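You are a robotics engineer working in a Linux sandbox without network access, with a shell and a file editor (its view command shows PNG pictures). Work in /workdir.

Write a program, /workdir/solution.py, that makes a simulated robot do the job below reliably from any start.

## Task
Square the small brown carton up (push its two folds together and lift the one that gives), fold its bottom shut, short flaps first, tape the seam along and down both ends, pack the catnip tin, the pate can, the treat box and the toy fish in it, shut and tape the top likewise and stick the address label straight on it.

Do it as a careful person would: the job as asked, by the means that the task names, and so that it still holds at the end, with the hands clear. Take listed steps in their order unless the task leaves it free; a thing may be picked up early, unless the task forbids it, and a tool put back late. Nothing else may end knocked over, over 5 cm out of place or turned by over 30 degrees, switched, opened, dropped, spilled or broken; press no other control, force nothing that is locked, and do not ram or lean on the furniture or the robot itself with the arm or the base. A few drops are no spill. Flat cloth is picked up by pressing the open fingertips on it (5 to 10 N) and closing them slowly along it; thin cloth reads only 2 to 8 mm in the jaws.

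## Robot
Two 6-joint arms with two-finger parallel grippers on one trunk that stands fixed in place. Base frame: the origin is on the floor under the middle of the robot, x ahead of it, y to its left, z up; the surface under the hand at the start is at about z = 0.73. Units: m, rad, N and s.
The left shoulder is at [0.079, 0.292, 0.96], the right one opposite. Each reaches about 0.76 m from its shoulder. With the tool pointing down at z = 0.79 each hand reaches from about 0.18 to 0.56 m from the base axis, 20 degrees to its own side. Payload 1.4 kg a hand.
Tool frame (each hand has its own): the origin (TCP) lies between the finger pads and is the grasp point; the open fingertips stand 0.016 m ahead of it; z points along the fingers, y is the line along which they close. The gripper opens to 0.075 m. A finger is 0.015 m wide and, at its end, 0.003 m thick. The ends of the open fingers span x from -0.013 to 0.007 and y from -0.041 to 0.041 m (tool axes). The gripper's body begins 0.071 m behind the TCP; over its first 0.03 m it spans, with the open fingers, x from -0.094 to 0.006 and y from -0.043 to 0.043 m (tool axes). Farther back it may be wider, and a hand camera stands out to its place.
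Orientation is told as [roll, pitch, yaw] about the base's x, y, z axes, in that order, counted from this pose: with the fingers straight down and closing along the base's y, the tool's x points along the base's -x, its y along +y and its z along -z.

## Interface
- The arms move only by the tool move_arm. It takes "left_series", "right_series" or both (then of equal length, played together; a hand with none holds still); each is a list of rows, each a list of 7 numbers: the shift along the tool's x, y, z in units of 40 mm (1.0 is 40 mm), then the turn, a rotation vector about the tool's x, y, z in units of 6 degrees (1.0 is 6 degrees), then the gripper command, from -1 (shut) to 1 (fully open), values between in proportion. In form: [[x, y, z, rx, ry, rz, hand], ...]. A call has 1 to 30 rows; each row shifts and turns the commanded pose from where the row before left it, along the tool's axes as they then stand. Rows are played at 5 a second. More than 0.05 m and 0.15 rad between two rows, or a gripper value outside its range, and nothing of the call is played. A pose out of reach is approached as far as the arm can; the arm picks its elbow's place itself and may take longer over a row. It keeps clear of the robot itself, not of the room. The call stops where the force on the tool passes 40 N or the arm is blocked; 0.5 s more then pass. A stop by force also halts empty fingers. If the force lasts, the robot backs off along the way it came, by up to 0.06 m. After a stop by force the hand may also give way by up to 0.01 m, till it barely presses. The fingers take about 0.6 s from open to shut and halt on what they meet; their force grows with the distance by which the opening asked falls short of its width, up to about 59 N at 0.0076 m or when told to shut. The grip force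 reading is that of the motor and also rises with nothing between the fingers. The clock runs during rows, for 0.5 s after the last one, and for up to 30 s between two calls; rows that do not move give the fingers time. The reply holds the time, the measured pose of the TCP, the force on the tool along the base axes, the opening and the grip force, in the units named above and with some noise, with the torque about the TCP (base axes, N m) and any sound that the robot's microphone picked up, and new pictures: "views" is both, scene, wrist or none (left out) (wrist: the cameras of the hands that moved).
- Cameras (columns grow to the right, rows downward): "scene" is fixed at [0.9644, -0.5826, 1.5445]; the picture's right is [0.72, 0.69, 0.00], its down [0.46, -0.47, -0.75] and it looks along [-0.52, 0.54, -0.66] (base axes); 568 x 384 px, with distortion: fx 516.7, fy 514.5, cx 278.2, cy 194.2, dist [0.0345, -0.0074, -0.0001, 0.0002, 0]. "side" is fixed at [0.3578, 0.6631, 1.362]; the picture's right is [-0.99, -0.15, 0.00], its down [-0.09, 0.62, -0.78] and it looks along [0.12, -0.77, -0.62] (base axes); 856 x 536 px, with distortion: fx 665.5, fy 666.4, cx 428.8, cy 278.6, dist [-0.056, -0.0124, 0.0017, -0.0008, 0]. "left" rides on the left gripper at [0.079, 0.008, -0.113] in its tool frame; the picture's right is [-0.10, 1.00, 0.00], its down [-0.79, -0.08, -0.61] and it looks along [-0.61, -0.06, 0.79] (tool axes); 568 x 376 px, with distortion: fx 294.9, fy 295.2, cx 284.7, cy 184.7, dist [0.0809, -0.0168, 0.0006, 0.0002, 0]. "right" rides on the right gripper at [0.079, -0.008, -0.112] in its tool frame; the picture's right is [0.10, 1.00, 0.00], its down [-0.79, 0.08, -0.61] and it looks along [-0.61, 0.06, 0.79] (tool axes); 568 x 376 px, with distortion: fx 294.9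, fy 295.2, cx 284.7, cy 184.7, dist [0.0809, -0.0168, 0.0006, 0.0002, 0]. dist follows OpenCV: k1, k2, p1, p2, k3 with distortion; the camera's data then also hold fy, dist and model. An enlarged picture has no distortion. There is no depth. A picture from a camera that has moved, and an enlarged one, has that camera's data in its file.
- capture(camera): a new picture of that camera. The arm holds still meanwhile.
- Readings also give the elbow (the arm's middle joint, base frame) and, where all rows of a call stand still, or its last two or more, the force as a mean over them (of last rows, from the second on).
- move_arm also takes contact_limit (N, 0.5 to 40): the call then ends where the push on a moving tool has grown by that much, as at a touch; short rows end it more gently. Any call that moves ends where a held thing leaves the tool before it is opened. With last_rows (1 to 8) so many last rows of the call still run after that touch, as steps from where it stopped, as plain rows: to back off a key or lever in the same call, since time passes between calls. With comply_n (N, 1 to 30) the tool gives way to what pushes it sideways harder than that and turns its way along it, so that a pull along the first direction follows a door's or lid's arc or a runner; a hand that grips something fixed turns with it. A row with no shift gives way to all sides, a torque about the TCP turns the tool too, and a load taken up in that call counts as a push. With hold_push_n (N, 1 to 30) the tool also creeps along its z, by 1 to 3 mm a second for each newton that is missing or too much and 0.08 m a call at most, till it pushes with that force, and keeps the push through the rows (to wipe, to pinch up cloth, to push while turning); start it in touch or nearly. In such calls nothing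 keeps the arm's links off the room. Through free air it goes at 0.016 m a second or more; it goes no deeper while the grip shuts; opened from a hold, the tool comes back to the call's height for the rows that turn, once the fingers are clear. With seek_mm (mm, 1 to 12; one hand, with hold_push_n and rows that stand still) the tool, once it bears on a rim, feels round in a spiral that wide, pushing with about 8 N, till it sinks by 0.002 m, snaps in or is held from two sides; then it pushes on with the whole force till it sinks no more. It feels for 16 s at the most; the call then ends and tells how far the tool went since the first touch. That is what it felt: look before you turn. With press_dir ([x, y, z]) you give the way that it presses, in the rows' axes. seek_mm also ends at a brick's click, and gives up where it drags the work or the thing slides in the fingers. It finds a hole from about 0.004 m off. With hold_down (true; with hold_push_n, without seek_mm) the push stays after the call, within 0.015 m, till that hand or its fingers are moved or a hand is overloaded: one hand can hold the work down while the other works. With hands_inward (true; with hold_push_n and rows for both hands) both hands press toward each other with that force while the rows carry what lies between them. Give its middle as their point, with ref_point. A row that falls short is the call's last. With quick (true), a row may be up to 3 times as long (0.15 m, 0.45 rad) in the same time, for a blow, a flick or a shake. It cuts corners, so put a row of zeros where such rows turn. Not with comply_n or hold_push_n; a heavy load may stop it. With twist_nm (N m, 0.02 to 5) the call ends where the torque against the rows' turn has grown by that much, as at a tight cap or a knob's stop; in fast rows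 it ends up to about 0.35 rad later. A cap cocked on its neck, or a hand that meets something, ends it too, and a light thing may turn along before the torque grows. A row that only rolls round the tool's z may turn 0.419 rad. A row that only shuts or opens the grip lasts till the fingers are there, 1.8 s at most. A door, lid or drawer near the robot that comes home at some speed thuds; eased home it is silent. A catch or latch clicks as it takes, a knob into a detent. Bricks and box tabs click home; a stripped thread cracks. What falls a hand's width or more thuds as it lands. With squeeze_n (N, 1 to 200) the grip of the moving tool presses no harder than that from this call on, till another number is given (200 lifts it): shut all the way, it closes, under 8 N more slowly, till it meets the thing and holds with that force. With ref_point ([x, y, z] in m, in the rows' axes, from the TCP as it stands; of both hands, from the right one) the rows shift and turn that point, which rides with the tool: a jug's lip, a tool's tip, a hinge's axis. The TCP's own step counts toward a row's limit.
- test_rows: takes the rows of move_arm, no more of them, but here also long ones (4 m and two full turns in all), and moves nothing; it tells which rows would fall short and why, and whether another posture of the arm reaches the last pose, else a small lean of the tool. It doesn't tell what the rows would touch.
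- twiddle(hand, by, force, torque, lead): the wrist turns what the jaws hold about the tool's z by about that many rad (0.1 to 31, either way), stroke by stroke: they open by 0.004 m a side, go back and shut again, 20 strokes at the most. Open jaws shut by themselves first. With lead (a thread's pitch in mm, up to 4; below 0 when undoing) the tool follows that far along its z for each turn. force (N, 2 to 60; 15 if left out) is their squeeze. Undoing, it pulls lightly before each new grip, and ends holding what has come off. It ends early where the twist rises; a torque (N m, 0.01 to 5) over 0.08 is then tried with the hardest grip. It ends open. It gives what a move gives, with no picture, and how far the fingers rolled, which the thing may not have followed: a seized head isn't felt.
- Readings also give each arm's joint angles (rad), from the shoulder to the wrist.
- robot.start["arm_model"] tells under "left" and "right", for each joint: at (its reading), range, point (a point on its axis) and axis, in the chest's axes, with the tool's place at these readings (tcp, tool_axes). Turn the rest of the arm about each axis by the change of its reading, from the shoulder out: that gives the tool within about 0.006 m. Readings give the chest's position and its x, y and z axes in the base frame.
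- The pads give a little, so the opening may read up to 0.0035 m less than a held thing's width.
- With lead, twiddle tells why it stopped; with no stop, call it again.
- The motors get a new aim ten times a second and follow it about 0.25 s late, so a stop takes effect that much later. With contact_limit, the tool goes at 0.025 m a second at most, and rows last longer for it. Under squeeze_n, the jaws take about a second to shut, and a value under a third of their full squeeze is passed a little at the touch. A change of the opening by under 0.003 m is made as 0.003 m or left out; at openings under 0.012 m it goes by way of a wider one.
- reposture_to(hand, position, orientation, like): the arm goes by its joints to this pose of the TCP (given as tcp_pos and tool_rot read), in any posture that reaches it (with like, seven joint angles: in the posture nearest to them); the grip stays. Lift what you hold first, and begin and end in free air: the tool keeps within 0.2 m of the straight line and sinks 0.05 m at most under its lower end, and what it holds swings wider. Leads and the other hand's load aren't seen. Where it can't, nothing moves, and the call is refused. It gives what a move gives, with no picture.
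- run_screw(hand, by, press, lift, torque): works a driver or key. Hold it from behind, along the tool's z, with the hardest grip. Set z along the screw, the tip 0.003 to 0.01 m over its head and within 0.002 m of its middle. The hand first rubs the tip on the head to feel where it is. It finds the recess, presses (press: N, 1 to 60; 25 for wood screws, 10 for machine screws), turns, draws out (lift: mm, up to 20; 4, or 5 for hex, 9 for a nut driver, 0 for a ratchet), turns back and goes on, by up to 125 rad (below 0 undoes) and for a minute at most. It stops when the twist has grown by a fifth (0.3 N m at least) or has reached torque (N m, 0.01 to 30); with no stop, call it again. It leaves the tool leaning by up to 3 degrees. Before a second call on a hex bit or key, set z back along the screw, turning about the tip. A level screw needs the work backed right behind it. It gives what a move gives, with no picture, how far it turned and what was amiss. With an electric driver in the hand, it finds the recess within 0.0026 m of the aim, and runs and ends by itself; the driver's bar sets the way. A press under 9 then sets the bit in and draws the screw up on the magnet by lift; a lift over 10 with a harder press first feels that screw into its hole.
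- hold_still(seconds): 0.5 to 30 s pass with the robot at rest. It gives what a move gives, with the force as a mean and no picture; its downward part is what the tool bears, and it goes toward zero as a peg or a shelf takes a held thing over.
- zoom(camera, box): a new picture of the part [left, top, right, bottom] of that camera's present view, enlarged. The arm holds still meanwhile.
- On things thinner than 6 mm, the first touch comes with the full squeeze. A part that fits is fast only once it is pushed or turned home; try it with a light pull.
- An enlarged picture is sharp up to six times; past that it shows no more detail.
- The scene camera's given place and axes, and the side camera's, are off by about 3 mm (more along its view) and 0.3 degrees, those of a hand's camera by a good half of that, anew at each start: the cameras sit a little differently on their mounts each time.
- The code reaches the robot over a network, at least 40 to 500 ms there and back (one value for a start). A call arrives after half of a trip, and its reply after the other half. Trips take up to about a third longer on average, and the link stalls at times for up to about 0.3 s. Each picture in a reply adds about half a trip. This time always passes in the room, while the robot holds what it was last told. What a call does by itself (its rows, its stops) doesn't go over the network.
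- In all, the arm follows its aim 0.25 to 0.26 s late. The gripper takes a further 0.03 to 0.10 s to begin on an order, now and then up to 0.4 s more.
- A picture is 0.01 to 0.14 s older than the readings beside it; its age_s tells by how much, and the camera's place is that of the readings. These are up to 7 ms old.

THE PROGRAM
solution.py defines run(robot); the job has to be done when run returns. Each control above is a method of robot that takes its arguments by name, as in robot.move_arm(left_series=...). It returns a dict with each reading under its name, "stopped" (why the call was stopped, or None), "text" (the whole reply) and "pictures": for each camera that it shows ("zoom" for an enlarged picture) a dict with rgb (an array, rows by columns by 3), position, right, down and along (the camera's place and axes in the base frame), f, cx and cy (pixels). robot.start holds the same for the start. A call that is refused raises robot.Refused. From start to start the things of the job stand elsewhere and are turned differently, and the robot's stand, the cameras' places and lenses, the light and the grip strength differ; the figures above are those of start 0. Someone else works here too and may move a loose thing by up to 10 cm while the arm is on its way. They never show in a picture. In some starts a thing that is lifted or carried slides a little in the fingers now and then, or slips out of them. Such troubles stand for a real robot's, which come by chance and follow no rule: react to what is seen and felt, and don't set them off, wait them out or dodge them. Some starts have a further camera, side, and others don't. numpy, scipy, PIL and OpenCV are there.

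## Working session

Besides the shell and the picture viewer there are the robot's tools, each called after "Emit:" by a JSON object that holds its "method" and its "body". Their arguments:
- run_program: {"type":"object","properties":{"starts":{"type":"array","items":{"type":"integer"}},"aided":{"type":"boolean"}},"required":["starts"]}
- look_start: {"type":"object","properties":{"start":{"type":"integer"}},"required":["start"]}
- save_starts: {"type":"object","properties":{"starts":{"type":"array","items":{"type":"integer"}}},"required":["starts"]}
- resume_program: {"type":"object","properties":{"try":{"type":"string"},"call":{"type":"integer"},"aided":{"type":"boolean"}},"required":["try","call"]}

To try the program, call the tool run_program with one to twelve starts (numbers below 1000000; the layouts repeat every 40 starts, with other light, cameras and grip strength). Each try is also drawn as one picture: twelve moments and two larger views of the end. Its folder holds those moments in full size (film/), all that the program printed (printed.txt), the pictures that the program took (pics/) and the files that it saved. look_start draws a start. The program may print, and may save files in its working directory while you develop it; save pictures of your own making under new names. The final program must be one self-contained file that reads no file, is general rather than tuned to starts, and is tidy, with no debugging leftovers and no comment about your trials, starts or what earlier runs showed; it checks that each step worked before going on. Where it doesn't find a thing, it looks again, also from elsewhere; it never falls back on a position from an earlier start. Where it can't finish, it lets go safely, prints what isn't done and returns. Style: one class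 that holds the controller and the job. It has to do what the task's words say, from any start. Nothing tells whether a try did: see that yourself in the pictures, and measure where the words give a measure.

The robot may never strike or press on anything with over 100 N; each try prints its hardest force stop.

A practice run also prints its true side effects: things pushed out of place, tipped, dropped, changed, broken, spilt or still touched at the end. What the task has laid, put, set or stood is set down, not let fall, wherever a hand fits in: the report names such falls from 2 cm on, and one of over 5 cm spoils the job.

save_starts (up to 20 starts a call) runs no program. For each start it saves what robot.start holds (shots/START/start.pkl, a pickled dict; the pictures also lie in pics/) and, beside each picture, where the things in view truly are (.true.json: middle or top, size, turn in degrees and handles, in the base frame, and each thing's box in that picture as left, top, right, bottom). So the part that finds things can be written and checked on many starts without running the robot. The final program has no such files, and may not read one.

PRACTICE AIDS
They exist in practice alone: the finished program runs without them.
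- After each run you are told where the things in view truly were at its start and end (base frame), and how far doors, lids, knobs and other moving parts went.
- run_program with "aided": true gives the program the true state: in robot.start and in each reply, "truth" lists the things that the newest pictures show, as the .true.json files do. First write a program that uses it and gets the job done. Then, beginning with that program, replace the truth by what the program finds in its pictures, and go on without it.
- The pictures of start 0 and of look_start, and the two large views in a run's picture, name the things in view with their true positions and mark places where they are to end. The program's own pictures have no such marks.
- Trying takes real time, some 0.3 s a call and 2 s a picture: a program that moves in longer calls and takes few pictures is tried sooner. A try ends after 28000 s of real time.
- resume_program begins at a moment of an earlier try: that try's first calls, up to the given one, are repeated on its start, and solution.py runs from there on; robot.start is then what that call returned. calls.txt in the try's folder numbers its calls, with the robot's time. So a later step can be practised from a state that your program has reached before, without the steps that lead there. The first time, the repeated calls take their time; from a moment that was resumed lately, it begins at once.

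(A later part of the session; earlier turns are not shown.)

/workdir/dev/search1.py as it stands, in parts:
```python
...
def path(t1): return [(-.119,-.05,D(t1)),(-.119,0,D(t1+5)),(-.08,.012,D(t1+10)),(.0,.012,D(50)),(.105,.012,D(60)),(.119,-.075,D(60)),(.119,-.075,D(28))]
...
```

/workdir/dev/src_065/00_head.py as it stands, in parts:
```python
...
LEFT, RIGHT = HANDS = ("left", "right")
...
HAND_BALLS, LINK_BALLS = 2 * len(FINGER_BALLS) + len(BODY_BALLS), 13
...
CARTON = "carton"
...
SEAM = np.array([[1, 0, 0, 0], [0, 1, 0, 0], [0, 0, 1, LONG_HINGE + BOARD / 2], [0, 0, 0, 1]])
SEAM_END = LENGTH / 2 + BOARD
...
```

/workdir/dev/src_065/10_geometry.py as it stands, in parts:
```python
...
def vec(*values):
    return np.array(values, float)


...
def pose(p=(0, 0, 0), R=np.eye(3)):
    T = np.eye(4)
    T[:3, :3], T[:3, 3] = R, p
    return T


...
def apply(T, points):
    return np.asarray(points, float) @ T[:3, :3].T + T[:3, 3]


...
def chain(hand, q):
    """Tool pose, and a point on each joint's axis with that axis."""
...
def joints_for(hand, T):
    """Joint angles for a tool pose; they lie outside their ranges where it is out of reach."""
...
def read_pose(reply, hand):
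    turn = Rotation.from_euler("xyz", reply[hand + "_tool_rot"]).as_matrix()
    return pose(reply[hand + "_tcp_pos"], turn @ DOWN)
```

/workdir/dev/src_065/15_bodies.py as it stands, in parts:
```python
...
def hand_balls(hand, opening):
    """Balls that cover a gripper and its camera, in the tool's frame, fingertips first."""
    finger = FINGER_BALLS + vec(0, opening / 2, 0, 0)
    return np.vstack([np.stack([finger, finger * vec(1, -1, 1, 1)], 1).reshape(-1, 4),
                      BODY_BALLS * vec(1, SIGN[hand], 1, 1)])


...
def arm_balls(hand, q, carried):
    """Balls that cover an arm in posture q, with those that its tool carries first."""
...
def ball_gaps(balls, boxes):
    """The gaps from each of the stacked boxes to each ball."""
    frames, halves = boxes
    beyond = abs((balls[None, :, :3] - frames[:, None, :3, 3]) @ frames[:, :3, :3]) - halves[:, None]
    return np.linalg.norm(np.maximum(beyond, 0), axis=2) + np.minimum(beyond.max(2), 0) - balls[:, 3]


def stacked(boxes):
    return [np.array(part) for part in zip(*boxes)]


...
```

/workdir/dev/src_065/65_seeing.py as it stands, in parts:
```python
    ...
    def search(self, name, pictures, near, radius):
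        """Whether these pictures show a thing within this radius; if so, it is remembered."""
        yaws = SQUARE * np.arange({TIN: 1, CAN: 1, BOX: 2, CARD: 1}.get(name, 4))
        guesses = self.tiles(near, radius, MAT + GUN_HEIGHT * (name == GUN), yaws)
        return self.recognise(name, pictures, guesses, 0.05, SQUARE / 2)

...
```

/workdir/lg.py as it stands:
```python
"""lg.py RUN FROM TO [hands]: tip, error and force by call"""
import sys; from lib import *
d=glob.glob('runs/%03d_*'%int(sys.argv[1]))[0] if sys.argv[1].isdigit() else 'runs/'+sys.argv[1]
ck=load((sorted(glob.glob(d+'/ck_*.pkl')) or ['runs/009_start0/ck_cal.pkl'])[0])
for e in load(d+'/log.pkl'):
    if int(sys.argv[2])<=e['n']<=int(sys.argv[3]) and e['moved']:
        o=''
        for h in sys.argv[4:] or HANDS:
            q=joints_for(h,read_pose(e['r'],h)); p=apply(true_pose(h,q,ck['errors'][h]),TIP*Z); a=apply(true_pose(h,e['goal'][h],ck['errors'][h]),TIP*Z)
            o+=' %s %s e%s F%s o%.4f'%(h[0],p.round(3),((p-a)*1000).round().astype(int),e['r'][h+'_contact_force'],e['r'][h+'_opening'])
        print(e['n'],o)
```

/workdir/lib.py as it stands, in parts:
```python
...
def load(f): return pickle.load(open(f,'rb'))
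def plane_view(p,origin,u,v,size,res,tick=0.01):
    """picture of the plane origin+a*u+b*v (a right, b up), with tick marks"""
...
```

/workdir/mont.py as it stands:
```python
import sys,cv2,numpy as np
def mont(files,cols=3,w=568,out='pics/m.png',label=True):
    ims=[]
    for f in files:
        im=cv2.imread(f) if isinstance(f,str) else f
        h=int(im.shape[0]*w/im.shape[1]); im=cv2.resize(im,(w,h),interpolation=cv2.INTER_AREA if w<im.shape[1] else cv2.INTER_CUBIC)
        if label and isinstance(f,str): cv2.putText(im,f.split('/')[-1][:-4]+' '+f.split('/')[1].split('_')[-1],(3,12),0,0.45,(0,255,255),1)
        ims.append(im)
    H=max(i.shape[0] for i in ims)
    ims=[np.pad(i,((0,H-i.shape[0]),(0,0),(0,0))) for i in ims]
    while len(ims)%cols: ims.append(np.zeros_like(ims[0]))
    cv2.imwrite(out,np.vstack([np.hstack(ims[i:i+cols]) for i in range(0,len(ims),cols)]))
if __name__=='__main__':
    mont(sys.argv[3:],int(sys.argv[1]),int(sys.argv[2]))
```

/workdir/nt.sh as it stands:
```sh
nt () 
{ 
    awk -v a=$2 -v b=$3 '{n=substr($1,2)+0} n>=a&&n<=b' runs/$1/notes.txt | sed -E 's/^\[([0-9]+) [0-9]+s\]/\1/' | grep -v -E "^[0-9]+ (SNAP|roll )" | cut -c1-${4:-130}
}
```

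```bash
cd /workdir && cat > w/m2.py <<'EOF'
from lib import *
import re,collections
out=load('/workdir/runs/066_start55/p_probe.pkl')
for Q,t in out[:3]: print(t[:350].replace('\n',' | '))
D=[]
for Q,t in out:
    m=re.search(r'row (\d+): ([^;]*)',t)
    D.append((Q,int(m[1]) if m else 31,m[2] if m else 'ok'))
print(collections.Counter(d[2] for d in D))
for Q,i,w in [d for d in D if 'body' in d[2]][:30]:
    T,P,A=chain(LEFT,Q[i]); print(i,Q[i].round(1),'tcp',T[:3,3].round(2),'w4',P[4].round(2),'w3',P[3].round(2))
EOF
./r w/m2.py
```

```text
left hand would fall short: row 28, 29, 30 (row 28: the arm would meet the robot's body; short by 0.009 m and 0.035 rad; no clear posture reaches the last pose from here; it does with the tool turned by [0.122, -0.157, -0.175] rad about the base axes)
left hand would fall short: row 27, 28, 29, 30 (row 27: the arm would meet the robot's body; short by 0.01 m and 0.035 rad; no clear posture reaches the last pose from here)
every row is in reach
Counter({"the arm would meet the robot's body": 135, 'ok': 65})
28 [-1.2  0.1  2.3  1.3 -0.4 -0.2] tcp [0.04 0.18 0.91] w4 [0.15 0.09 1.02] w3 [0.16 0.06 1.08]
27 [-1.4 -0.   2.4  0.5 -0.7 -0.3] tcp [0.   0.04 0.9 ] w4 [0.11 0.06 1.03] w3 [0.11 0.08 1.1 ]
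27 [-1.7 -0.3  2.5 -0.1  0.3  1. ] tcp [ 0.09 -0.07  0.98] w4 [0.03 0.06 1.08] w3 [0.04 0.12 1.12]
23 [-0.9 -0.5  2.6  0.7  0.   0.6] tcp [0.19 0.17 0.88] w4 [0.16 0.17 1.05] w3 [0.14 0.19 1.12]
15 [-1.  -0.   2.3  1.  -0.3  0.5] tcp [0.12 0.14 0.88] w4 [0.18 0.11 1.04] w3 [0.19 0.1  1.11]
15 [-1.  -0.5  2.4  1.1  0.4 -0. ] tcp [0.19 0.21 0.94] w4 [0.15 0.16 1.1 ] w3 [0.15 0.17 1.17]
21 [-1.2 -0.7  2.4  0.9  0.5 -0.5] tcp [0.18 0.17 0.95] w4 [0.11 0.17 1.11] w3 [0.1  0.2  1.17]
16 [-1.  -0.2  2.4  1.2 -0.4 -0. ] tcp [0.07 0.18 0.91] w4 [0.16 0.14 1.05] w3 [0.17 0.12 1.12]
26 [-1.6 -0.2  2.4  0.9  0.3 -0.2] tcp [0.1  0.15 0.88] w4 [0.06 0.1  1.05] w3 [0.06 0.1  1.12]
28 [-0.7 -0.2  2.7  0.3  0.1 -0.9] tcp [0.19 0.16 0.81] w4 [0.19 0.18 0.98] w3 [0.17 0.2  1.05]
19 [-0.8 -0.   2.4  0.6 -0.1 -0.3] tcp [0.19 0.12 0.84] w4 [0.22 0.13 1.01] w3 [0.21 0.14 1.08]
25 [-1.5 -0.6  2.3  0.4 -0.3  0.2] tcp [ 0.03 -0.01  1.04] w4 [0.07 0.11 1.16] w3 [0.07 0.17 1.2 ]
18 [-0.5 -0.1  2.4  1.   0.1  0.8] tcp [0.2  0.28 0.87] w4 [0.24 0.2  1.02] w3 [0.25 0.2  1.09]
24 [-1.1 -0.   2.3  1.   0.  -0.8] tcp [0.12 0.14 0.88] w4 [0.17 0.11 1.04] w3 [0.18 0.1  1.11]
29 [-1.1 -0.1  2.6  0.3 -0.2  1.3] tcp [0.21 0.05 0.85] w4 [0.17 0.11 1.01] w3 [0.15 0.13 1.07]
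16 [-1.   0.1  2.4  0.6  0.2 -0.2] tcp [0.19 0.12 0.84] w4 [0.19 0.09 1.01] w3 [0.19 0.1  1.08]
16 [-1.1  0.   2.3  1.   0.   0.2] tcp [0.15 0.16 0.87] w4 [0.17 0.09 1.03] w3 [0.17 0.08 1.1 ]
30 [-1.7 -0.3  2.3  0.9 -0.4 -1.1] tcp [-0.07  0.1   0.96] w4 [0.03 0.1  1.1 ] w3 [0.04 0.12 1.17]
28 [-1.7 -0.7  2.3  0.6 -0.1  1.3] tcp [0.04 0.02 1.04] w4 [0.03 0.14 1.16] w3 [0.04 0.2  1.21]
27 [-0.6 -0.   2.6  1.1  0.8 -1.3] tcp [0.16 0.34 0.87] w4 [0.18 0.21 0.98] w3 [0.21 0.19 1.05]
24 [-1.5 -0.4  2.2  0.8 -0.4 -0.6] tcp [0.01 0.04 1.01] w4 [0.08 0.1  1.15] w3 [0.08 0.14 1.21]
28 [-1.4 -0.7  2.7  0.8  0.2 -1.3] tcp [0.07 0.13 0.89] w4 [0.07 0.18 1.05] w3 [0.07 0.21 1.12]
29 [-1.3 -0.1  2.3  0.4 -0.9 -1.2] tcp [-0.02 -0.02  1.01] w4 [0.13 0.05 1.07] w3 [0.12 0.09 1.14]
30 [-1.6 -0.4  2.5  1.2 -0.4 -1.4] tcp [-0.05  0.2   0.92] w4 [0.05 0.16 1.05] w3 [0.05 0.15 1.13]
23 [-1.3 -0.2  2.5  0.7 -0.1  0.2] tcp [0.12 0.09 0.88] w4 [0.13 0.1  1.05] w3 [0.12 0.12 1.12]
28 [-1.  -0.6  2.5  1.3  0.3  0.2] tcp [0.15 0.26 0.93] w4 [0.12 0.19 1.09] w3 [0.12 0.19 1.16]
27 [-1.7 -0.8  2.3  0.   0.9 -1.3] tcp [ 0.13 -0.    1.2 ] w4 [0.05 0.15 1.22] w3 [0.05 0.22 1.22]
26 [-1.3 -0.7  2.6 -0.1 -0.7 -1.1] tcp [-0.    0.01  1.09] w4 [0.11 0.14 1.13] w3 [0.09 0.21 1.15]
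19 [-1.1 -0.2  2.5  0.5 -0.3  0.6] tcp [0.16 0.06 0.87] w4 [0.16 0.1  1.04] w3 [0.15 0.13 1.11]
16 [-0.6 -0.5  2.4  1.1 -0.3  0.2] tcp [0.15 0.17 0.93] w4 [0.19 0.2  1.09] w3 [0.18 0.21 1.17]
```

```bash
cd /workdir && cat >> w/m2.py <<'EOF'
print('-----')
def B(q): return arm_balls(LEFT,q,hand_balls(LEFT,.07))[:HAND_BALLS+3]
bad=[B(Q[i]) for Q,i,w in D if i<31]; good=[B(Q[i-1]) for Q,i,w in D]
def boxes(p): return stacked([(pose((0,0,0.83)),vec(p[0],.45,p[1])),(pose((p[2],0,1.2)),vec(p[3],p[3],.35)),(pose((p[4],p[5],.9)),vec(p[6],p[6],p[7]))])
def G(p,L): b=boxes(p); return np.array([ball_gaps(x,b).min(1) for x in L])
def res(p): return np.r_[np.maximum(G(p,bad).min(1)+.002,0),np.minimum(G(p,good).min(1)-.002,0),.02*(p-p0)]
p0=vec(.15,.035,-.04,.03,.06,.3,.05,.1); p=least_squares(res,p0,x_scale=.01).x; print(p)
print('bad',np.sort(G(p,bad).min(1))[-12:],np.bincount(G(p,bad).argmin(1))); print('good',np.sort(G(p,good).min(1))[:12])
for q in ([-1.363,-0.678,2.464,0.737,0.335,-0.171],[-1.434,-0.727,2.423,0.85,0.36,-0.348]): print(G(p,[B(vec(*q))]))
EOF
./r w/m2.py | sed -n '/-----/,$p'
```

```text
-----
[ 0.161  0.033 -0.05   0.029  0.056  0.301  0.045  0.13 ]
bad [0.009 0.009 0.009 0.009 0.01  0.011 0.011 0.011 0.013 0.013 0.013 0.027] [70 29 36]
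good [-0.016 -0.016 -0.014 -0.013 -0.01  -0.008 -0.007 -0.007 -0.007 -0.006 -0.006 -0.005]
[[ 0.075  0.107 -0.002]]
[[ 0.09   0.098 -0.005]]
```

```bash
cd /workdir && cat > w/m3.py <<'EOF'
from lib import *
import sys
run,a,b,h=sys.argv[1],int(sys.argv[2]),int(sys.argv[3]),sys.argv[4]
for l in load('/workdir/runs/%s/log.pkl'%run):
    if a<=l['n']<=b: r=l['r']; print(l['n'],'cmd',joints_for(h,l['cmd'][h]).round(2),'is',joints_for(h,read_pose(r,h)).round(2),r[h+'_contact_force'],r[h+'_opening'])
EOF
./r w/m3.py 065_start29 595 604 right; . ./nt.sh;  nt 065_start29 590 600; nt 065_start33 150 200 200; python3 lg.py 065_start33 156 172; nt 065_start35 165 184 200
```

```text
595 cmd [ 0.97 -0.32  2.72 -0.26  0.08 -0.83] is [ 0.76 -0.55  2.3   0.26  0.43  0.13] [0.6, 0.0, 1.5] 0.036
596 cmd [ 0.97 -0.32  2.72 -0.26  0.08 -0.83] is [ 0.95 -0.33  2.71 -0.22  0.11 -0.81] [-0.7, -0.8, 2.3] 0.036
597 cmd [ 0.97 -0.31  2.72 -0.28  0.08 -0.85] is [ 0.97 -0.32  2.71 -0.26  0.09 -0.84] [0.8, 0.0, 2.1] 0.036
598 cmd [ 0.99 -0.03  2.62 -0.49  0.06 -0.8 ] is [ 0.99 -0.04  2.64 -0.46  0.07 -0.82] [-0.4, -2.9, 0.8] 0.036
599 cmd [ 0.99 -0.03  2.62 -0.49  0.06 -0.8 ] is [ 0.98 -0.04  2.63 -0.47  0.07 -0.81] [-1.6, -1.3, 2.3] 0.003
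600 cmd [ 1.23  1.01  0.94  0.87 -0.92  0.45] is [ 1.23  0.97  0.95  0.84 -0.89  0.43] [-0.6, -4.6, 1.9] 0.003
601 cmd [ 1.23  1.01  0.94  0.87 -0.92  0.45] is [ 1.24  0.98  0.94  0.85 -0.9   0.44] [0.6, 3.4, 0.6] 0.036
602 cmd [ 1.23  1.01  0.94  0.87 -0.92  0.45] is [ 1.24  0.98  0.94  0.85 -0.9   0.44] [0.6, 4.3, 0.6] 0.036
603 cmd [ 1.24  0.98  0.94  0.85 -0.9   0.44] is [ 1.24  0.98  0.93  0.86 -0.9   0.44] [-0.3, -1.2, -0.7] 0.036
593 see carton 0.71 [0.397 0.003 0.784] yaw 91 up 1 shear 90 [-32.  97. -36.  94.]
593 off carton [0.399 0.003 0.784] yaw 90 up 1.00 shear 93 [-31  97 -34  94  90  90  90  90]
594 DONE fold_short_flaps real 1862 cpu 145
594 pick place 0.82 False [0.4  0.04] 0.4 now -4.03
594 pick shift 1 [1, 1, 'right', 6, 1]
151 see carton 0.78 [0.455 0.055 0.738] yaw -121 up 0 shear 2 [0. 0. 0. 0.]
151 off carton [0.454 0.052 0.738] yaw -121 up 0.00 shear 2 [0 0 0 0 0 0 0 0]
151 pick drag ['left', 'right'] [0.455 0.055 0.738] [-0.035 -0.015  0.   ] [6.382 6.382]
162 see carton 0.81 [0.418 0.041 0.738] yaw -112 up 0 shear 2 [0. 0. 0. 0.]
170 TEXT stopped in row 2 (right hand): the force on the tool passed its limit at 40 N (the readings are from after the stop); the commanded pose is now the measured one
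170 TROUBLE a move did not finish: stopped in row 2 (right hand): the force on the tool passed its limit at 40 N (the readings are from after the stop); the commanded pose is now the measured one send
172 RANGE left [ 0.01  1.57 -0.02  1.8  -0.45  0.54]
172 TROUBLE a pose is out of reach require < send < send < move < back_off < achieve
179 see carton 0.81 [0.418 0.041 0.738] yaw -112 up 0 shear 2 [0. 0. 0. 0.]
179 off carton [0.418 0.038 0.738] yaw -112 up -0.00 shear 2 [0 0 0 0 0 0 0 0]
179 pick place 0.73 False [0.42 0.04] -2.0 now 0.66
156  l [0.409 0.167 0.807] e[ 2 -3  1] F[-0.4, -1.1, -0.7] o0.0499 r [ 0.428 -0.093  0.81 ] e[2 0 1] F[-0.3, 0.4, -1.1] o0.0499
158  l [0.357 0.224 1.273] e[-2 -1  1] F[1.1, -0.1, -1.0] o0.0499 r [ 0.426 -0.093  0.81 ] e[ 0 -1  2] F[-0.4, 0.4, -2.1] o0.0499
160  l [0.357 0.224 1.273] e[-1 -1  1] F[-0.6, -0.9, -1.5] o0.0499 r [ 0.347 -0.233  1.277] e[-3 -1 -1] F[0.5, 0.0, 0.4] o0.0499
161  l [0.356 0.224 1.273] e[-2 -1  1] F[0.7, -0.8, -2.0] o0.0000 r [ 0.347 -0.233  1.277] e[-4 -1 -1] F[0.1, 0.3, 0.2] o0.0499
162  l [0.356 0.224 1.273] e[-2 -1  1] F[0.1, -1.7, -2.1] o0.0000 r [ 0.347 -0.233  1.277] e[-4 -1 -1] F[1.6, 0.8, 1.9] o0.0000
163  l [0.49  0.218 0.77 ] e[ 0 -3 -3] F[-3.7, -0.4, 0.0] o0.0000 r [ 0.347 -0.233  1.277] e[-4 -1 -1] F[1.3, 0.0, 0.7] o0.0000
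164  l [0.49  0.218 0.77 ] e[ 0 -3 -4] F[-4.9, 0.4, 0.1] o0.0000 r [ 0.339 -0.138  0.775] e[-3 -1 -1] F[0.3, 0.0, 1.3] o0.0101
165  l [0.488 0.218 0.745] e[-2 -3  3] F[-1.3, 0.8, 1.1] o0.0000 r [ 0.338 -0.138  0.744] e[-5 -1  0] F[0.9, 1.1, 1.3] o0.0101
166  l [0.487 0.218 0.734] e[-4 -2 -8] F[-6.8, 0.4, 0.4] o0.0000 r [ 0.346 -0.136  0.745] e[4 1 1] F[1.1, -2.0, 3.0] o0.0101
167  l [0.497 0.222 0.744] e[7 1 2] F[5.7, 0.1, -0.7] o0.0000 r [ 0.343 -0.135  0.742] e[ 0  2 -2] F[-1.5, -0.8, 1.6] o0.0101
168  l [0.491 0.222 0.738] e[ 1  1 -4] F[-2.2, 0.6, 1.3] o0.0000 r [ 0.342 -0.14   0.741] e[-1 -3 -3] F[1.0, 1.2, -2.3] o0.0101
169  l [0.489 0.223 0.742] e[-1  2  0] F[-1.4, -0.3, -0.4] o0.0000 r [ 0.339 -0.139  0.743] e[-4 -2 -1] F[1.9, 0.6, -2.1] o0.0101
170  l [0.497 0.223 0.738] e[8 4 3] F[-4.3, -0.3, 1.3] o0.0000 r [ 0.337 -0.141  0.735] e[-6 -4  0] F[-0.2, -2.1, 3.8] o0.0101
165 DONE square_up real 597 cpu 57
165 pick tip up 0.82 left [ 0.42 -0.02]
169 TEXT stopped in row 5 (left hand): the held thing left the tool; the commanded pose is now the measured one
177 up left tip [ 0.48  -0.018  0.973] err mm [-8.9  5.9 26.9] deg [0.2 0.8 1.3] F [-3.4, 1.8, 9.9] open 0.0048
178 TEXT stopped in row 1 (left hand): the force on the tool passed its limit at 40 N (the readings are from after the stop); the commanded pose is now the measured one
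178 TROUBLE a move did not finish: stopped in row 1 (left hand): the force on the tool passed its limit at 40 N (the readings are from after the stop); the commanded pose is now the measured one send 
```

```bash
cd /workdir && . ./nt.sh; f(){ nt $1 $2 $3 150 | grep -v "see carton\|off carton\|pick place\|SNAP" | sed -E 's/ +/ /g; s/^[0-9]+ roll//' | tr '\n' ';'; echo; echo; }; f 065_start42 285 309; f 065_start42 325 351; f 065_start42 365 410;  f 065_start25 695 720; f 065_start29 640 665
```

```text
285 see tape gun 0.72 [0.337 0.437] -92;295 see grip 0.5 1.9;295 grip true 0.1 [-4. 2. -0.] seen 0.0 [0. 0. 0.];296 pick tape 0.82 [0.06, 0, 1.1, 0.95] [0, -0.06, 1.3, 0.95];296 pick right 1 [0.06, 0, 0.8, 0.95];300 hold right tip [0.442 0.067 0.916] err mm [4.2 3.6 4.7] deg [ 0.7 -0.3 -0.4] F [-2.7, 0.2, 14.0] open 0.075;308 TROUBLE the roller has left its way require < roll < tape_seam < achieve;

327 see tape gun 0.7 [0.338 0.436] -93;336 see grip 0.48 1.2;336 grip true 0.2 [-4. 1. -1.] seen 0.0 [0. 0. 0.];337 pick tape 0.82 [0.06, 0, 1.1, 0.95] [0, -0.06, 1.3, 0.95];337 pick right 1 [0.06, 0, 0.8, 0.95];342 hold right tip [0.44 0.061 0.916] err mm [2.4 5.1 4.7] deg [ 0.8 -0.3 -0.4] F [-2.2, -1.6, 15.2] open 0.0744;350 TROUBLE the roller has left its way require < roll < tape_seam < achieve;

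365 see tape gun 0.71 [0.336 0.436] -93;376 see grip 0.47 1.9;376 grip true 0.4 [-5. 2. 0.] seen 0.0 [0. 0. 0.];377 pick tape 0.82 [0.06, 0, 1.1, 0.95] [0, -0.06, 1.3, 0.95];377 pick right 1 [0.06, 0, 0.8, 0.95];381 hold right tip [0.441 0.05 0.916] err mm [4.2 3.8 4.6] deg [ 0.7 -0.3 -0.4] F [-1.9, -0.5, 14.6] open 0.075;410 TEXT heard: snap;410 cut 0.67 snap;

697 DONE fold_long_flaps real 2481 cpu 179;699 see tape gun 0.69 [0.225 0.563] -63;708 see grip 0.49 1.9;708 grip true 0.4 [-2. 2. -0.] seen 0.0 [0. 0. 0.];709 pick tape 0.82 [0.06, 0, 1.1, 0.95] [0, -0.06, 1.3, 0.95];709 pick right 1 [0.06, 0, 0.8, 0.95];713 hold right tip [0.457 0.074 0.841] err mm [2.4 2.3 4.6] deg [ 0.7 -0.1 -0.2] F [-2.1, -0.2, 15.5] open 0.0746;719 TROUBLE the roller has left its way require < roll < tape_seam < achieve;

643 DONE fold_long_flaps real 2042 cpu 154;645 see tape gun 0.72 [0.35 0.574] -75;654 see grip 0.46 3.7;654 grip true 0.0 [-3. 1. 1.] seen -3.7 [ 4. -0. -3.];655 pick tape 0.82 [0.06, 0, 1.1, 0.95] [0, -0.06, 1.3, 0.95];655 pick right 1 [0.06, 0, 0.8, 0.95];659 hold right tip [0.453 0.071 0.841] err mm [0.2 2.5 4. ] deg [0.5 0.1 0.2] F [-2.5, -1.3, 15.2] open 0.075;664 TROUBLE the tape has torn require < roll < tape_seam < achieve;
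```

```bash
cd /workdir && grep -n -B1 -A22 "^def gun_at" src/10_geometry.py; grep -n -A8 "^def gun_grasp" src/10_geometry.py; python3 mont.py 2 760 runs/065_start42/s03*_trouble* runs/065_start25/s07*_trouble* runs/065_start29/s066*_trouble*
```

```text
127-
128:def gun_at(run, tilt=None):
129-    """The gun's pose in the seam's frame once its roller has `run` so far past the middle, and the normal there.
130-
131-    The handle tilts ahead toward the far end, so that the blade keeps off the tape.
132-    """
133-    turn = np.sign(run) * np.clip((abs(run) - SEAM_END) / ROLLER_RADIUS, 0, SQUARE)
134-    normal = vec(np.sin(turn), 0, np.cos(turn))
135-    touch = vec(np.clip(run, -SEAM_END, SEAM_END), 0, min(0, SEAM_END + ROLLER_RADIUS * SQUARE - abs(run)))
136-    R = rot((tilt or np.interp(run, (0, 0.1), (0.1, 0.88))) * Y) @ np.stack([-Z, -X, Y], 1)
137-    return pose(touch + ROLLER_RADIUS * normal - R @ ROLLER, R), normal
138-
139-
140-def label_grasp(skew, pitch, flip):
141-    """Tool pose in the label's frame that pinches its free end, or a corner there if the fingers are skewed."""
142-    tip = vec(-0.015, -0.026 * np.clip(skew / 0.6, -1, 1), 0)
143-    return pose(-0.028 * X, rot(pitch * Y)) @ tool(tip, heading(skew), flip * Z) @ pose(0.002 * X)
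144-
145-
146-def press_pose(along, across, bearing, tilt):
147-    """Tool pose in the seam's frame with both fingertips on the carton's top."""
148-    return level(along, across, 0, bearing) @ tool(0 * Z, X * np.sin(tilt) - Z * np.cos(tilt), Y)
149-
150-
123:def gun_grasp(flipped, tilt=0.0):
124-    """Tool pose in the gun's frame; flipped, the camera is toward the roller. The fingers `tilt` toward the roller."""
125-    return pose((0.05 if flipped else 0.026 + 0.045 * tilt, 0, -0.009), rot(-tilt * Y) @ DOWN @ rot(flipped * np.pi * Z))
126-
127-
128-def gun_at(run, tilt=None):
129-    """The gun's pose in the seam's frame once its roller has `run` so far past the middle, and the normal there.
130-
131-    The handle tilts ahead toward the far end, so that the blade keeps off the tape.
```

View /workdir/pics/m.png

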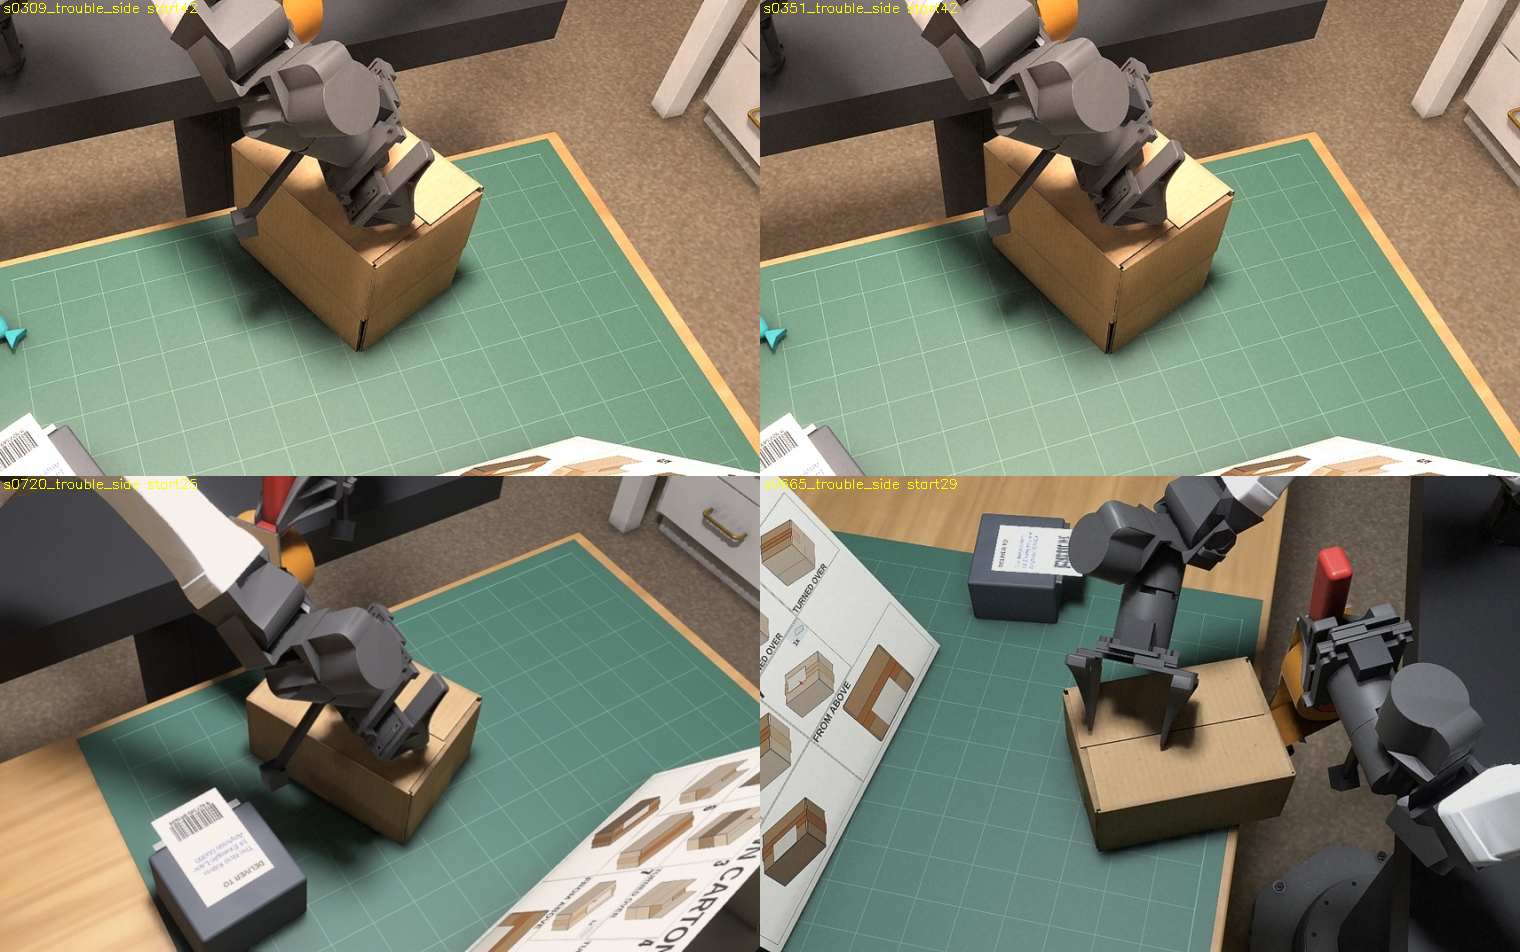

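```bash
cd /workdir && cat > w/m4.py <<'EOF'
import sys,glob,re
K=int(sys.argv[2]) if len(sys.argv)>2 else 10; K0=int(sys.argv[3]) if len(sys.argv)>3 else 0
for f in sorted(glob.glob('runs/%s_start*/notes.txt'%sys.argv[1])):
    cur=[]; hd=''
    def fl():
        if cur: print(f.split('start')[1][:-10].rjust(3),hd,' '.join(cur[K0:K])); cur.clear()
    for l in open(f):
        m=re.search(r'roll (-?\d+) \[\s*(\S+)\.\s+(\S+)\.\s+(\S+)\.\] (.*)',l)
        if m: cur.append('%s,%s,%s%s'%(m[2],m[3],m[4],{'None':'','rip':'r'}.get(m[5],'<'+m[5]+'>')))
        elif 'see grip' in l: fl(); hd=' '.join(l.split()[-2:])
        elif 'grip true' in l: hd+=' t'+re.sub(r'\s+','',l.split('true')[1].split('seen')[0]).replace('.',',')
        elif 'TROUBLE' in l and cur: cur.append('TROUBLE'); fl()
        elif ' cut ' in l: cur.append(l.split('] ')[1].strip())
    fl()
EOF
python3 w/m4.py 065 9
```

```text
 11 0.51 0.0 t0,2[-3,1,0,] -122,2,-57r -121,-4,-44r -122,-5,-28 -121,-6,-7r -96,-4,5 -94,3,13 -85,7,6 -80,3,7r -69,1,7
 11 0.45 0.6 t0,1[-2,1,1,] -121,-1,-49r -121,-1,-39r -121,0,-22r -101,-8,6 -94,2,6 -93,4,15 -87,9,6 -79,4,7r -70,0,7
 25 0.48 3.1 t2,7[-0,2,2,] -124,4,-60 -114,-8,-37r -115,-5,-22r -105,-6,2r -89,1,7 -90,3,17 -82,9,6 -74,4,7r -63,2,7
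 25 0.49 1.9 t0,4[-2,2,-0,] -121,-1,-50r -121,-1,-37 -121,-0,-24r -80,-5,8r TROUBLE
 25 0.48 1.2 t0,4[-2,1,0,] -119,2,-53r -118,-1,-39 -118,-2,-23r -96,-11,7 -97,-1,7 -94,5,15 -84,11,6 -76,2,7r -67,2,7
 29 0.45 0.6 t0,1[-1,1,0,] -120,2,-58r -120,-1,-48 -120,-1,-29r -120,-3,-15r -113,-7,1 -98,0,11 -89,5,7 -79,2,8r -69,2,8
 29 0.46 3.7 t0,0[-3,1,1,] -120,2,-57<rip, snap, rip, snap, rip> TROUBLE
 29 0.46 1.2 t1,0[-2,0,1,] -120,3,-56r -119,-2,-42r -120,-2,-26r -120,-2,-10 -96,-5,6r -93,0,15 -85,6,8 -78,4,8r -68,0,7
 33 0.45 1.9 t0,1[-4,1,-1,] -121,3,-55r -119,-1,-45r -119,-2,-28r -119,-5,-8 -95,-4,5 -94,1,14 -86,8,5 -81,4,6 -69,1,6r
 33 0.5 1.2 t0,3[-1,2,0,] -121,4,-57r -120,-3,-40r -121,-3,-25r -121,-3,-10 -105,-7,9 -96,2,15 -87,8,8r -81,3,9 -70,2,9
 35 0.48 1.2 t0,5[-3,0,1,] -120,5,-61 -119,-5,-40r -120,-4,-25r -113,-6,-1r -98,-2,5 -98,2,15 -90,8,6 -83,3,7 -71,1,6r
 35 0.45 0.0 t-0,4[-1,0,0,] -121,4,-57r -120,-5,-40r -121,-4,-24r -120,-4,-6 -94,-1,6r -94,3,13 -86,7,7 -79,2,8r -68,0,8
 41 0.45 1.2 t0,4[-2,2,0,] -123,0,-53r -123,-0,-42r -122,-0,-28 -122,-1,-12r -108,-7,8 -97,2,13 -87,8,7 -80,4,8r -71,1,8
 42 0.5 1.9 t0,1[-4,2,-0,] -119,3,-59r -118,-5,-42r -119,-5,-24r -85,-8,6 TROUBLE
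 42 0.48 1.2 t0,2[-4,1,-1,] -119,5,-59r -118,-7,-41r -120,-7,-22r -89,-8,8 TROUBLE
 42 0.47 1.9 t0,4[-5,2,0,] -119,4,-58 -118,-4,-42r -119,-3,-25r -104,-8,2 -98,0,5 -96,1,16 -85,8,6 -81,5,5r -70,3,5r
 42 0.54 0.0 t0,6[-3,2,0,] -120,-1,-49r -120,-1,-37r -120,-1,-24r -102,-9,5 -97,-1,8 -95,5,14 -87,10,5 -80,6,6r -70,4,6
 43 0.44 0.6 t-0,0[-2,1,1,] -120,5,-57r -119,1,-49 -119,-2,-31r -119,-2,-13r -114,-6,0 -98,-1,10 -90,4,7r -82,1,8r -69,0,8
 43 0.46 3.7 t-0,1[-4,0,0,] -119,1,-54r -118,-2,-39r -118,-1,-24r -118,0,-12 -111,-7,5 -99,1,14 -90,6,9r -81,3,10r -69,1,10
 47 0.43 0.0 t0,1[-1,-0,-1,] -120,4,-58 -120,-3,-44r -120,-3,-28 -121,-3,-11r -108,-7,5 -96,1,12 -87,4,7 -78,3,8r -67,2,8
 47 0.44 1.2 t0,6[-4,0,-0,] -121,3,-54r -120,-1,-40r -121,-2,-26r -116,-6,-4r -97,-2,4 -96,2,13 -86,8,5 -78,4,6r -67,1,6
 50 0.45 0.0 t0,6[-5,-1,3,] -118,1,-55 -117,-0,-47r -118,-1,-30 -117,-2,-15r -107,-7,7 -95,0,13 -87,8,4 -82,4,6r -71,2,5
 50 0.52 1.9 t0,6[-6,-1,3,] -117,5,-57r -116,-1,-44r -117,-2,-28 -117,-1,-13r -105,-10,8 -91,1,14 -85,10,5r -78,4,7 -68,1,7
```

```bash
cd /workdir && python3 w/m4.py 065 30 13 | cut -d' ' -f2,6- | head -12; grep -h "tape \[" runs/065_*/notes.txt | sed -E 's/ +/ /g' | cut -c1-170 | head -20; python3 mont.py 3 520 $(for n in 42 43 47 50 11 25 29 33 35; do ls runs/065_start$n/s*_done_scene.jpg; done)
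```

```text
11 64,0,7r 85,-2,7r 116,-1,-2r 118,-1,3 122,2,-4 119,2,-9 119,2,-27r 117,2,-37 118,2,-50r cut 0.59 snap TROUBLE
11 63,-2,7<rip, rip> 85,-4,7r 105,-3,7r 115,-0,3 123,2,-6 121,1,-14 121,0,-29r 121,0,-40 121,-0,-52r cut 0.67 snap
25 65,-2,7r 88,-3,7r 105,-2,8r 117,-1,5 126,2,-5 126,-0,-12 126,-1,-26r 126,-1,-39 126,-1,-51r cut 0.67 snap TROUBLE
25 
25 67,-3,6r 87,-2,7r 105,-2,7r 116,1,4 123,1,-4 123,0,-11 123,-0,-25r 123,-0,-37 123,-0,-49r cut 0.67 snap
29 65,-1,8r 87,-1,8r 103,-1,8r 116,-1,0 125,1,-8 119,1,-15 120,0,-24r 120,0,-42 119,-0,-51r cut 0.67 snap TROUBLE
29 
29 63,-2,7r 85,-3,8r 112,1,1r 118,-1,2 125,-1,-6 118,2,-11 119,1,-27r 119,1,-40 119,0,-52r cut 0.67 snap
33 66,-3,6 82,-1,7r 107,-1,6r 118,-2,4 124,-0,-4 117,1,-9 117,1,-24r 118,-0,-37 118,-0,-48r cut 0.67 snap
33 62,-0,9r 82,-1,9r 107,-1,8r 119,-2,5 124,0,-3 118,2,-13 119,1,-24r 119,1,-38 119,1,-49r cut 0.67 snap
35 64,-1,6r 83,-1,6r 103,-2,7r 113,0,4 123,1,-6 119,-1,-7 120,1,-24r 120,0,-38r 120,0,-49r cut 0.67 snap
35 64,-1,8r 85,-1,8r 104,-1,8r 115,0,2 123,1,-7 120,-0,-13 121,-0,-25r 121,-1,-40 121,-1,-51r cut 0.67 snap
[374 840s] tape [33 35 32 32 29 30 28 29 28 30 27 31 29 28 32 33 32 36 34 36] [27 33 29 37 31 40 32 40 34 42 35 43 37 43 41 46 42 49 44 45]
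[722 1708s] tape [37 32 32 30 33 29 32 28 34 25 33 25 35 24 35 28 39 31 41 35] [14 21 18 23 24 28 29 31 34 32 38 33 42 36 45 39 45 43 46 48]
[367 793s] tape [31 31 29 30 28 28 28 26 28 27 29 28 29 28 33 35 36 36 39 37] [31 38 35 43 39 45 40 47 43 48 45 48 46 49 49 55 50 54 51 53]
[793 1822s] tape [30 25 26 20 26 18 25 17 26 15 28 17 31 19 33 22 36 26 36 29] [23 28 26 32 31 34 38 38 44 41 47 43 50 46 53 49 54 51 55 52]
[354 715s] tape [50 49 45 44 39 39 37 34 32 32 31 29 32 28 32 29 35 33 38 35] [27 37 30 38 34 42 35 43 38 45 40 46 44 46 46 51 49 53 49 53]
[734 1568s] tape [41 35 35 28 31 22 27 18 26 14 23 11 26 14 27 16 31 21 34 28] [25 32 25 31 29 34 35 35 40 37 41 41 47 42 50 44 51 49 53 52]
[414 890s] tape [44 43 39 42 38 39 35 37 33 36 34 34 35 34 37 39 40 41 42 43] [25 32 28 36 32 40 35 42 36 43 40 46 42 45 45 50 46 52 48 50]
[779 1699s] tape [35 33 30 27 28 24 30 22 31 20 31 18 32 21 36 26 37 32 40 36] [26 30 28 33 34 37 41 40 45 43 47 44 51 47 52 50 53 51 54 54]
[353 725s] tape [40 42 36 38 35 35 30 30 28 27 27 25 25 24 28 28 29 30 31 30] [25 31 26 34 29 36 28 37 30 37 33 39 35 40 38 44 39 45 42 45]
[688 1503s] tape [40 36 32 28 29 24 26 19 23 15 23 12 23 12 24 13 26 18 28 20] [20 27 20 26 24 28 30 31 34 33 36 34 41 38 45 39 45 43 45 45]
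[385 891s] tape [40 43 37 38 37 36 33 31 31 30 32 31 35 34 37 36 40 41 45 43] [35 43 38 46 42 50 43 52 46 52 49 54 50 54 54 59 55 60 58 60]
[425 1028s] tape [24 21 16 16 13 10 7 6 6 4 6 2 7 3 12 10 17 16 22 21] [39 0 39 44 42 48 43 48 45 47 44 48 46 48 49 52 49 51 49 50]
[800 1984s] tape [ 0 -6 -9 -15 -12 -21 -14 -24 -13 -24 -10 -21 -2 -14 4 -6 12 5 17 13] [44 42 44 44 47 47 52 48 53 47 56 50 57 51 58 52 57 52 58 56]
[371 778s] tape [42 43 39 41 37 40 34 34 32 33 32 32 33 31 34 36 38 38 39 40] [22 31 27 37 33 39 34 43 38 44 42 47 45 49 48 53 50 54 50 55]
[726 1568s] tape [34 28 28 22 26 17 24 16 25 14 25 14 28 18 32 22 35 27 39 34] [24 30 25 33 31 37 38 40 44 42 47 44 54 48 52 51 56 53 55 56]
[351 774s] tape [19 14 13 10 10 7 5 4 7 2 9 5 12 8 20 16 25 25 30 27] [44 50 44 52 48 54 47 54 49 53 49 54 50 54 52 55 52 0 55 0]
[703 1585s] tape [ 8 3 2 -4 0 -9 -2 -12 0 -11 3 -8 7 -2 17 5 23 14 32 25] [46 49 44 48 49 53 55 52 57 54 59 54 62 58 64 59 65 63 64 63]
[367 790s] tape [46 44 42 40 38 35 35 30 32 28 31 27 32 27 35 31 39 35 42 40] [26 35 29 39 34 42 37 44 40 46 43 48 45 48 49 52 49 55 52 54]
[730 1610s] tape [39 33 33 26 27 19 23 14 22 10 21 10 23 12 27 17 30 22 35 30] [26 30 27 32 32 36 38 39 44 43 47 45 51 46 53 49 56 54 57 56]
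```

View /workdir/pics/m.png

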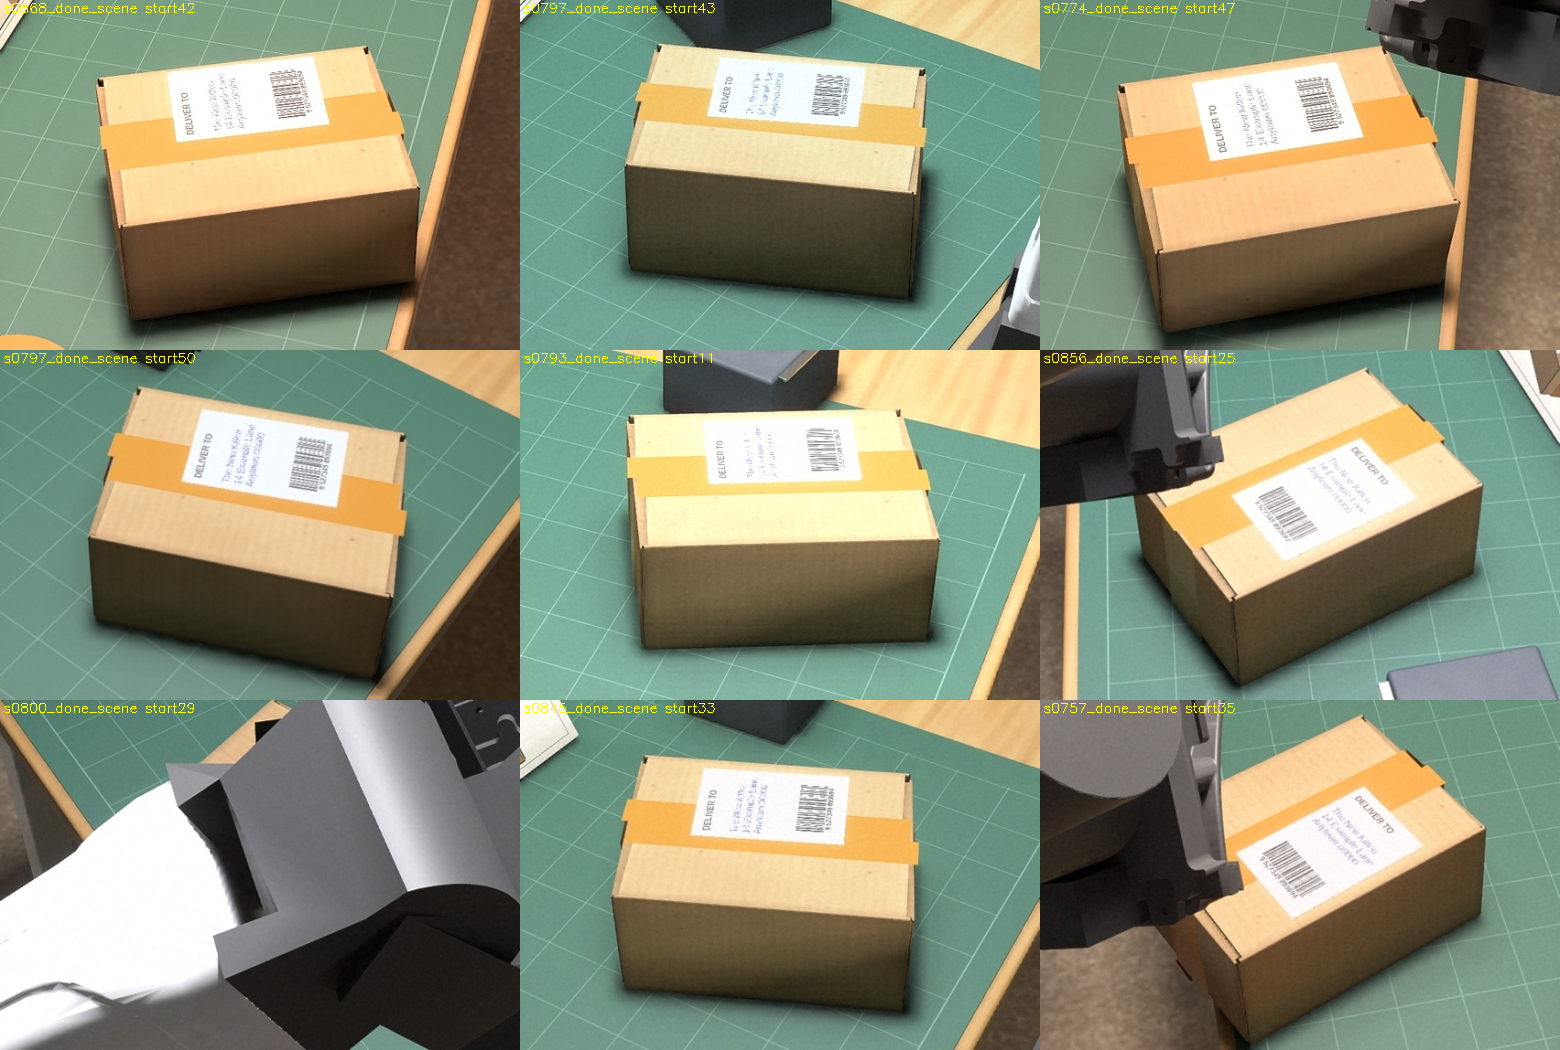

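```bash
cd /workdir && sed -n 1,60p lib.py | cut -c1-220; ls runs/065_start25/pics | tail -12; ls runs/065_start25/film; ls runs/065_start25/*.jpg | grep -v w_ | xargs -n1 basename | tr '\n' ' '
```

```text
import glob,pickle,os,sys
exec(''.join(open(f).read() for f in sorted(glob.glob('/workdir/src/*.py'))))
from mont import mont
np.set_printoptions(precision=3,suppress=True,linewidth=220)
def load(f): return pickle.load(open(f,'rb'))
def plane_view(p,origin,u,v,size,res,tick=0.01):
    """picture of the plane origin+a*u+b*v (a right, b up), with tick marks"""
    a=np.arange(size[0],size[1],res); b=np.arange(size[3],size[2],-res)
    P=vec(*origin)+a[None,:,None]*vec(*u)+b[:,None,None]*vec(*v); uv=project(p,P).astype(np.float32)
    im=cv2.remap(p['rgb'][:,:,::-1].copy(),uv[...,0],uv[...,1],cv2.INTER_CUBIC)
    if tick:
        for i in np.arange(np.ceil(size[0]/tick),size[1]/tick):
            for j in np.arange(np.ceil(size[2]/tick),size[3]/tick):
                c=(int(round((i*tick-size[0])/res)),int(round((size[3]-j*tick)/res))); cv2.circle(im,c,1 if (i%5 or j%5) else 3,(255,0,0),-1)
                if i%5==0 and j%5==0: cv2.putText(im,'%d,%d'%(round(i*tick*1000),round(j*tick*1000)),(c[0]+3,c[1]-3),0,.4,(255,255,255),1)
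    return im
def loadpng(f):
    import json
    p=json.load(open(f[:-4]+'.json')); p['rgb']=cv2.imread(f)[:,:,::-1].copy(); p['pose']=stated_pose(p); return p
def records(run,kind=None):
    """perception records of a run with their pictures"""
    d='/workdir/runs/'+run; F={h:sorted(glob.glob(d+'/pics/*_%s.png'%h),key=lambda f:int(f.split('/')[-1].split('_')[0])) for h in HANDS}
    D=[r for r in load(d+'/data.pkl') if kind is None or r['kind'] in kind.split()]
    for r in D:
        r['run']=run
        for p in r['pics']: p['rgb']=cv2.imread(d+'/w_%s_%d.jpg'%p['id'])[:,:,::-1].copy(); p['hidden']=cv2.imdecode(p['hidden'],0)>0; p['pose']=p.get('model',p['pose']); p['tint']=np.float32(p['tint']*(vec(.72/.66,1,.88
    return D
def drawn(p,sets,at=None,r=90,size=360):
    """crop round `at` with sets of faces drawn"""
    c=project(p,np.vstack([f[0] for f in sets[0]]).mean(0) if at is None else at); k=size/(2*r); M=np.array([[k,0,size/2-k*c[0]],[0,k,size/2-k*c[1]]])
    im=p['rgb'][:,:,::-1].copy(); im[p['hidden']]//=2; im=cv2.warpAffine(im,M,(size,size),flags=cv2.INTER_CUBIC)
    for faces,col in zip(sets,((255,0,255),(0,255,0),(255,255,0))):
        if not faces: continue
        P=probes(faces,.006)[0]
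        for uv in project(p,P[~covered(p['pose'][:3,3],P,faces)]): cv2.circle(im,tuple(np.clip(M@np.r_[uv,1],-9,999).round().astype(int)),0,col,-1)
    return im
894_right.json
894_right.png
899_scene.json
899_scene.png
901_left.json
901_left.png
902_right.json
902_right.png
904_zoom.json
904_zoom.png
905_zoom.json
905_zoom.png
00_0s.png
01_128s.png
02_252s.png
03_493s.png
04_703s.png
05_940s.png
06_1108s.png
07_1385s.png
08_1499s.png
09_1672s.png
10_1886s.png
11_1965s.png
s0164_pinch_side.jpg s0166_mid_side.jpg s0168_up_side.jpg s0199_fold1_side.jpg s0209_fold2_side.jpg s0229_crease_side.jpg s0286_fold1_side.jpg s0299_fold2_side.jpg s0376_hang_side.jpg s0390_pinch_side.jpg s0392_mid_side.jpg s0394_up_side.jpg s0419_spread_side.jpg s0436_spread_side.jpg s0458_in_side.jpg s0480_trouble_side.jpg s0523_in_side.jpg s0536_trouble_side.jpg s0555_in_side.jpg s0578_in_side.jpg s0613_fold1_side.jpg s0623_fold2_side.jpg s0641_crease_side.jpg s0678_fold1_side.jpg s0688_fold2_side.jpg s0720_trouble_side.jpg s0820_take_scene.jpg s0821_take_side.jpg s0826_hang_scene.jpg s0827_hang_side.jpg s0829_laid_scene.jpg s0830_laid_side.jpg s0834_held_scene.jpg s0835_held_side.jpg s0837_out_scene.jpg s0838_out_side.jpg s0856_done_scene.jpg s0857_done_side.jpg 
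```

```bash
cd /workdir && cat > w/m5.py <<'EOF'
"""end walls of the upturned, taped carton, rectified"""
from lib import *
import json
ims=[]
for d in sorted(glob.glob('/workdir/runs/%s_start*'%sys.argv[1])):
    if not os.path.exists(d+'/ck_8.pkl'): continue
    ck=load(d+'/ck_8.pkl'); K=ck['things'][CARTON]; S=K@SEAM
    r=[r for r in load(d+'/data.pkl') if r['kind']=='carton' and r['n']<=ck['calls']][-1]
    p=r['pics'][1]; p['rgb']=cv2.imread(d+'/w_%s_%d.jpg'%p['id'])[:,:,::-1].copy()
    im=plane_view(p,apply(S,-SEAM_END*X),-S[:3,1],Z,(-.06,.06,-.11,.02),.0005); cv2.putText(im,d[-7:],(3,14),0,.5,(255,255,255)); ims.append(cv2.convertScaleAbs(im,alpha=1.3))
ims+=[ims[0]*0]*(-len(ims)%5); cv2.imwrite('pics/m.png',np.vstack([np.hstack(ims[i:i+5]) for i in range(0,len(ims),5)]))
EOF
./r w/m5.py 065
```

```text
(no output)
```

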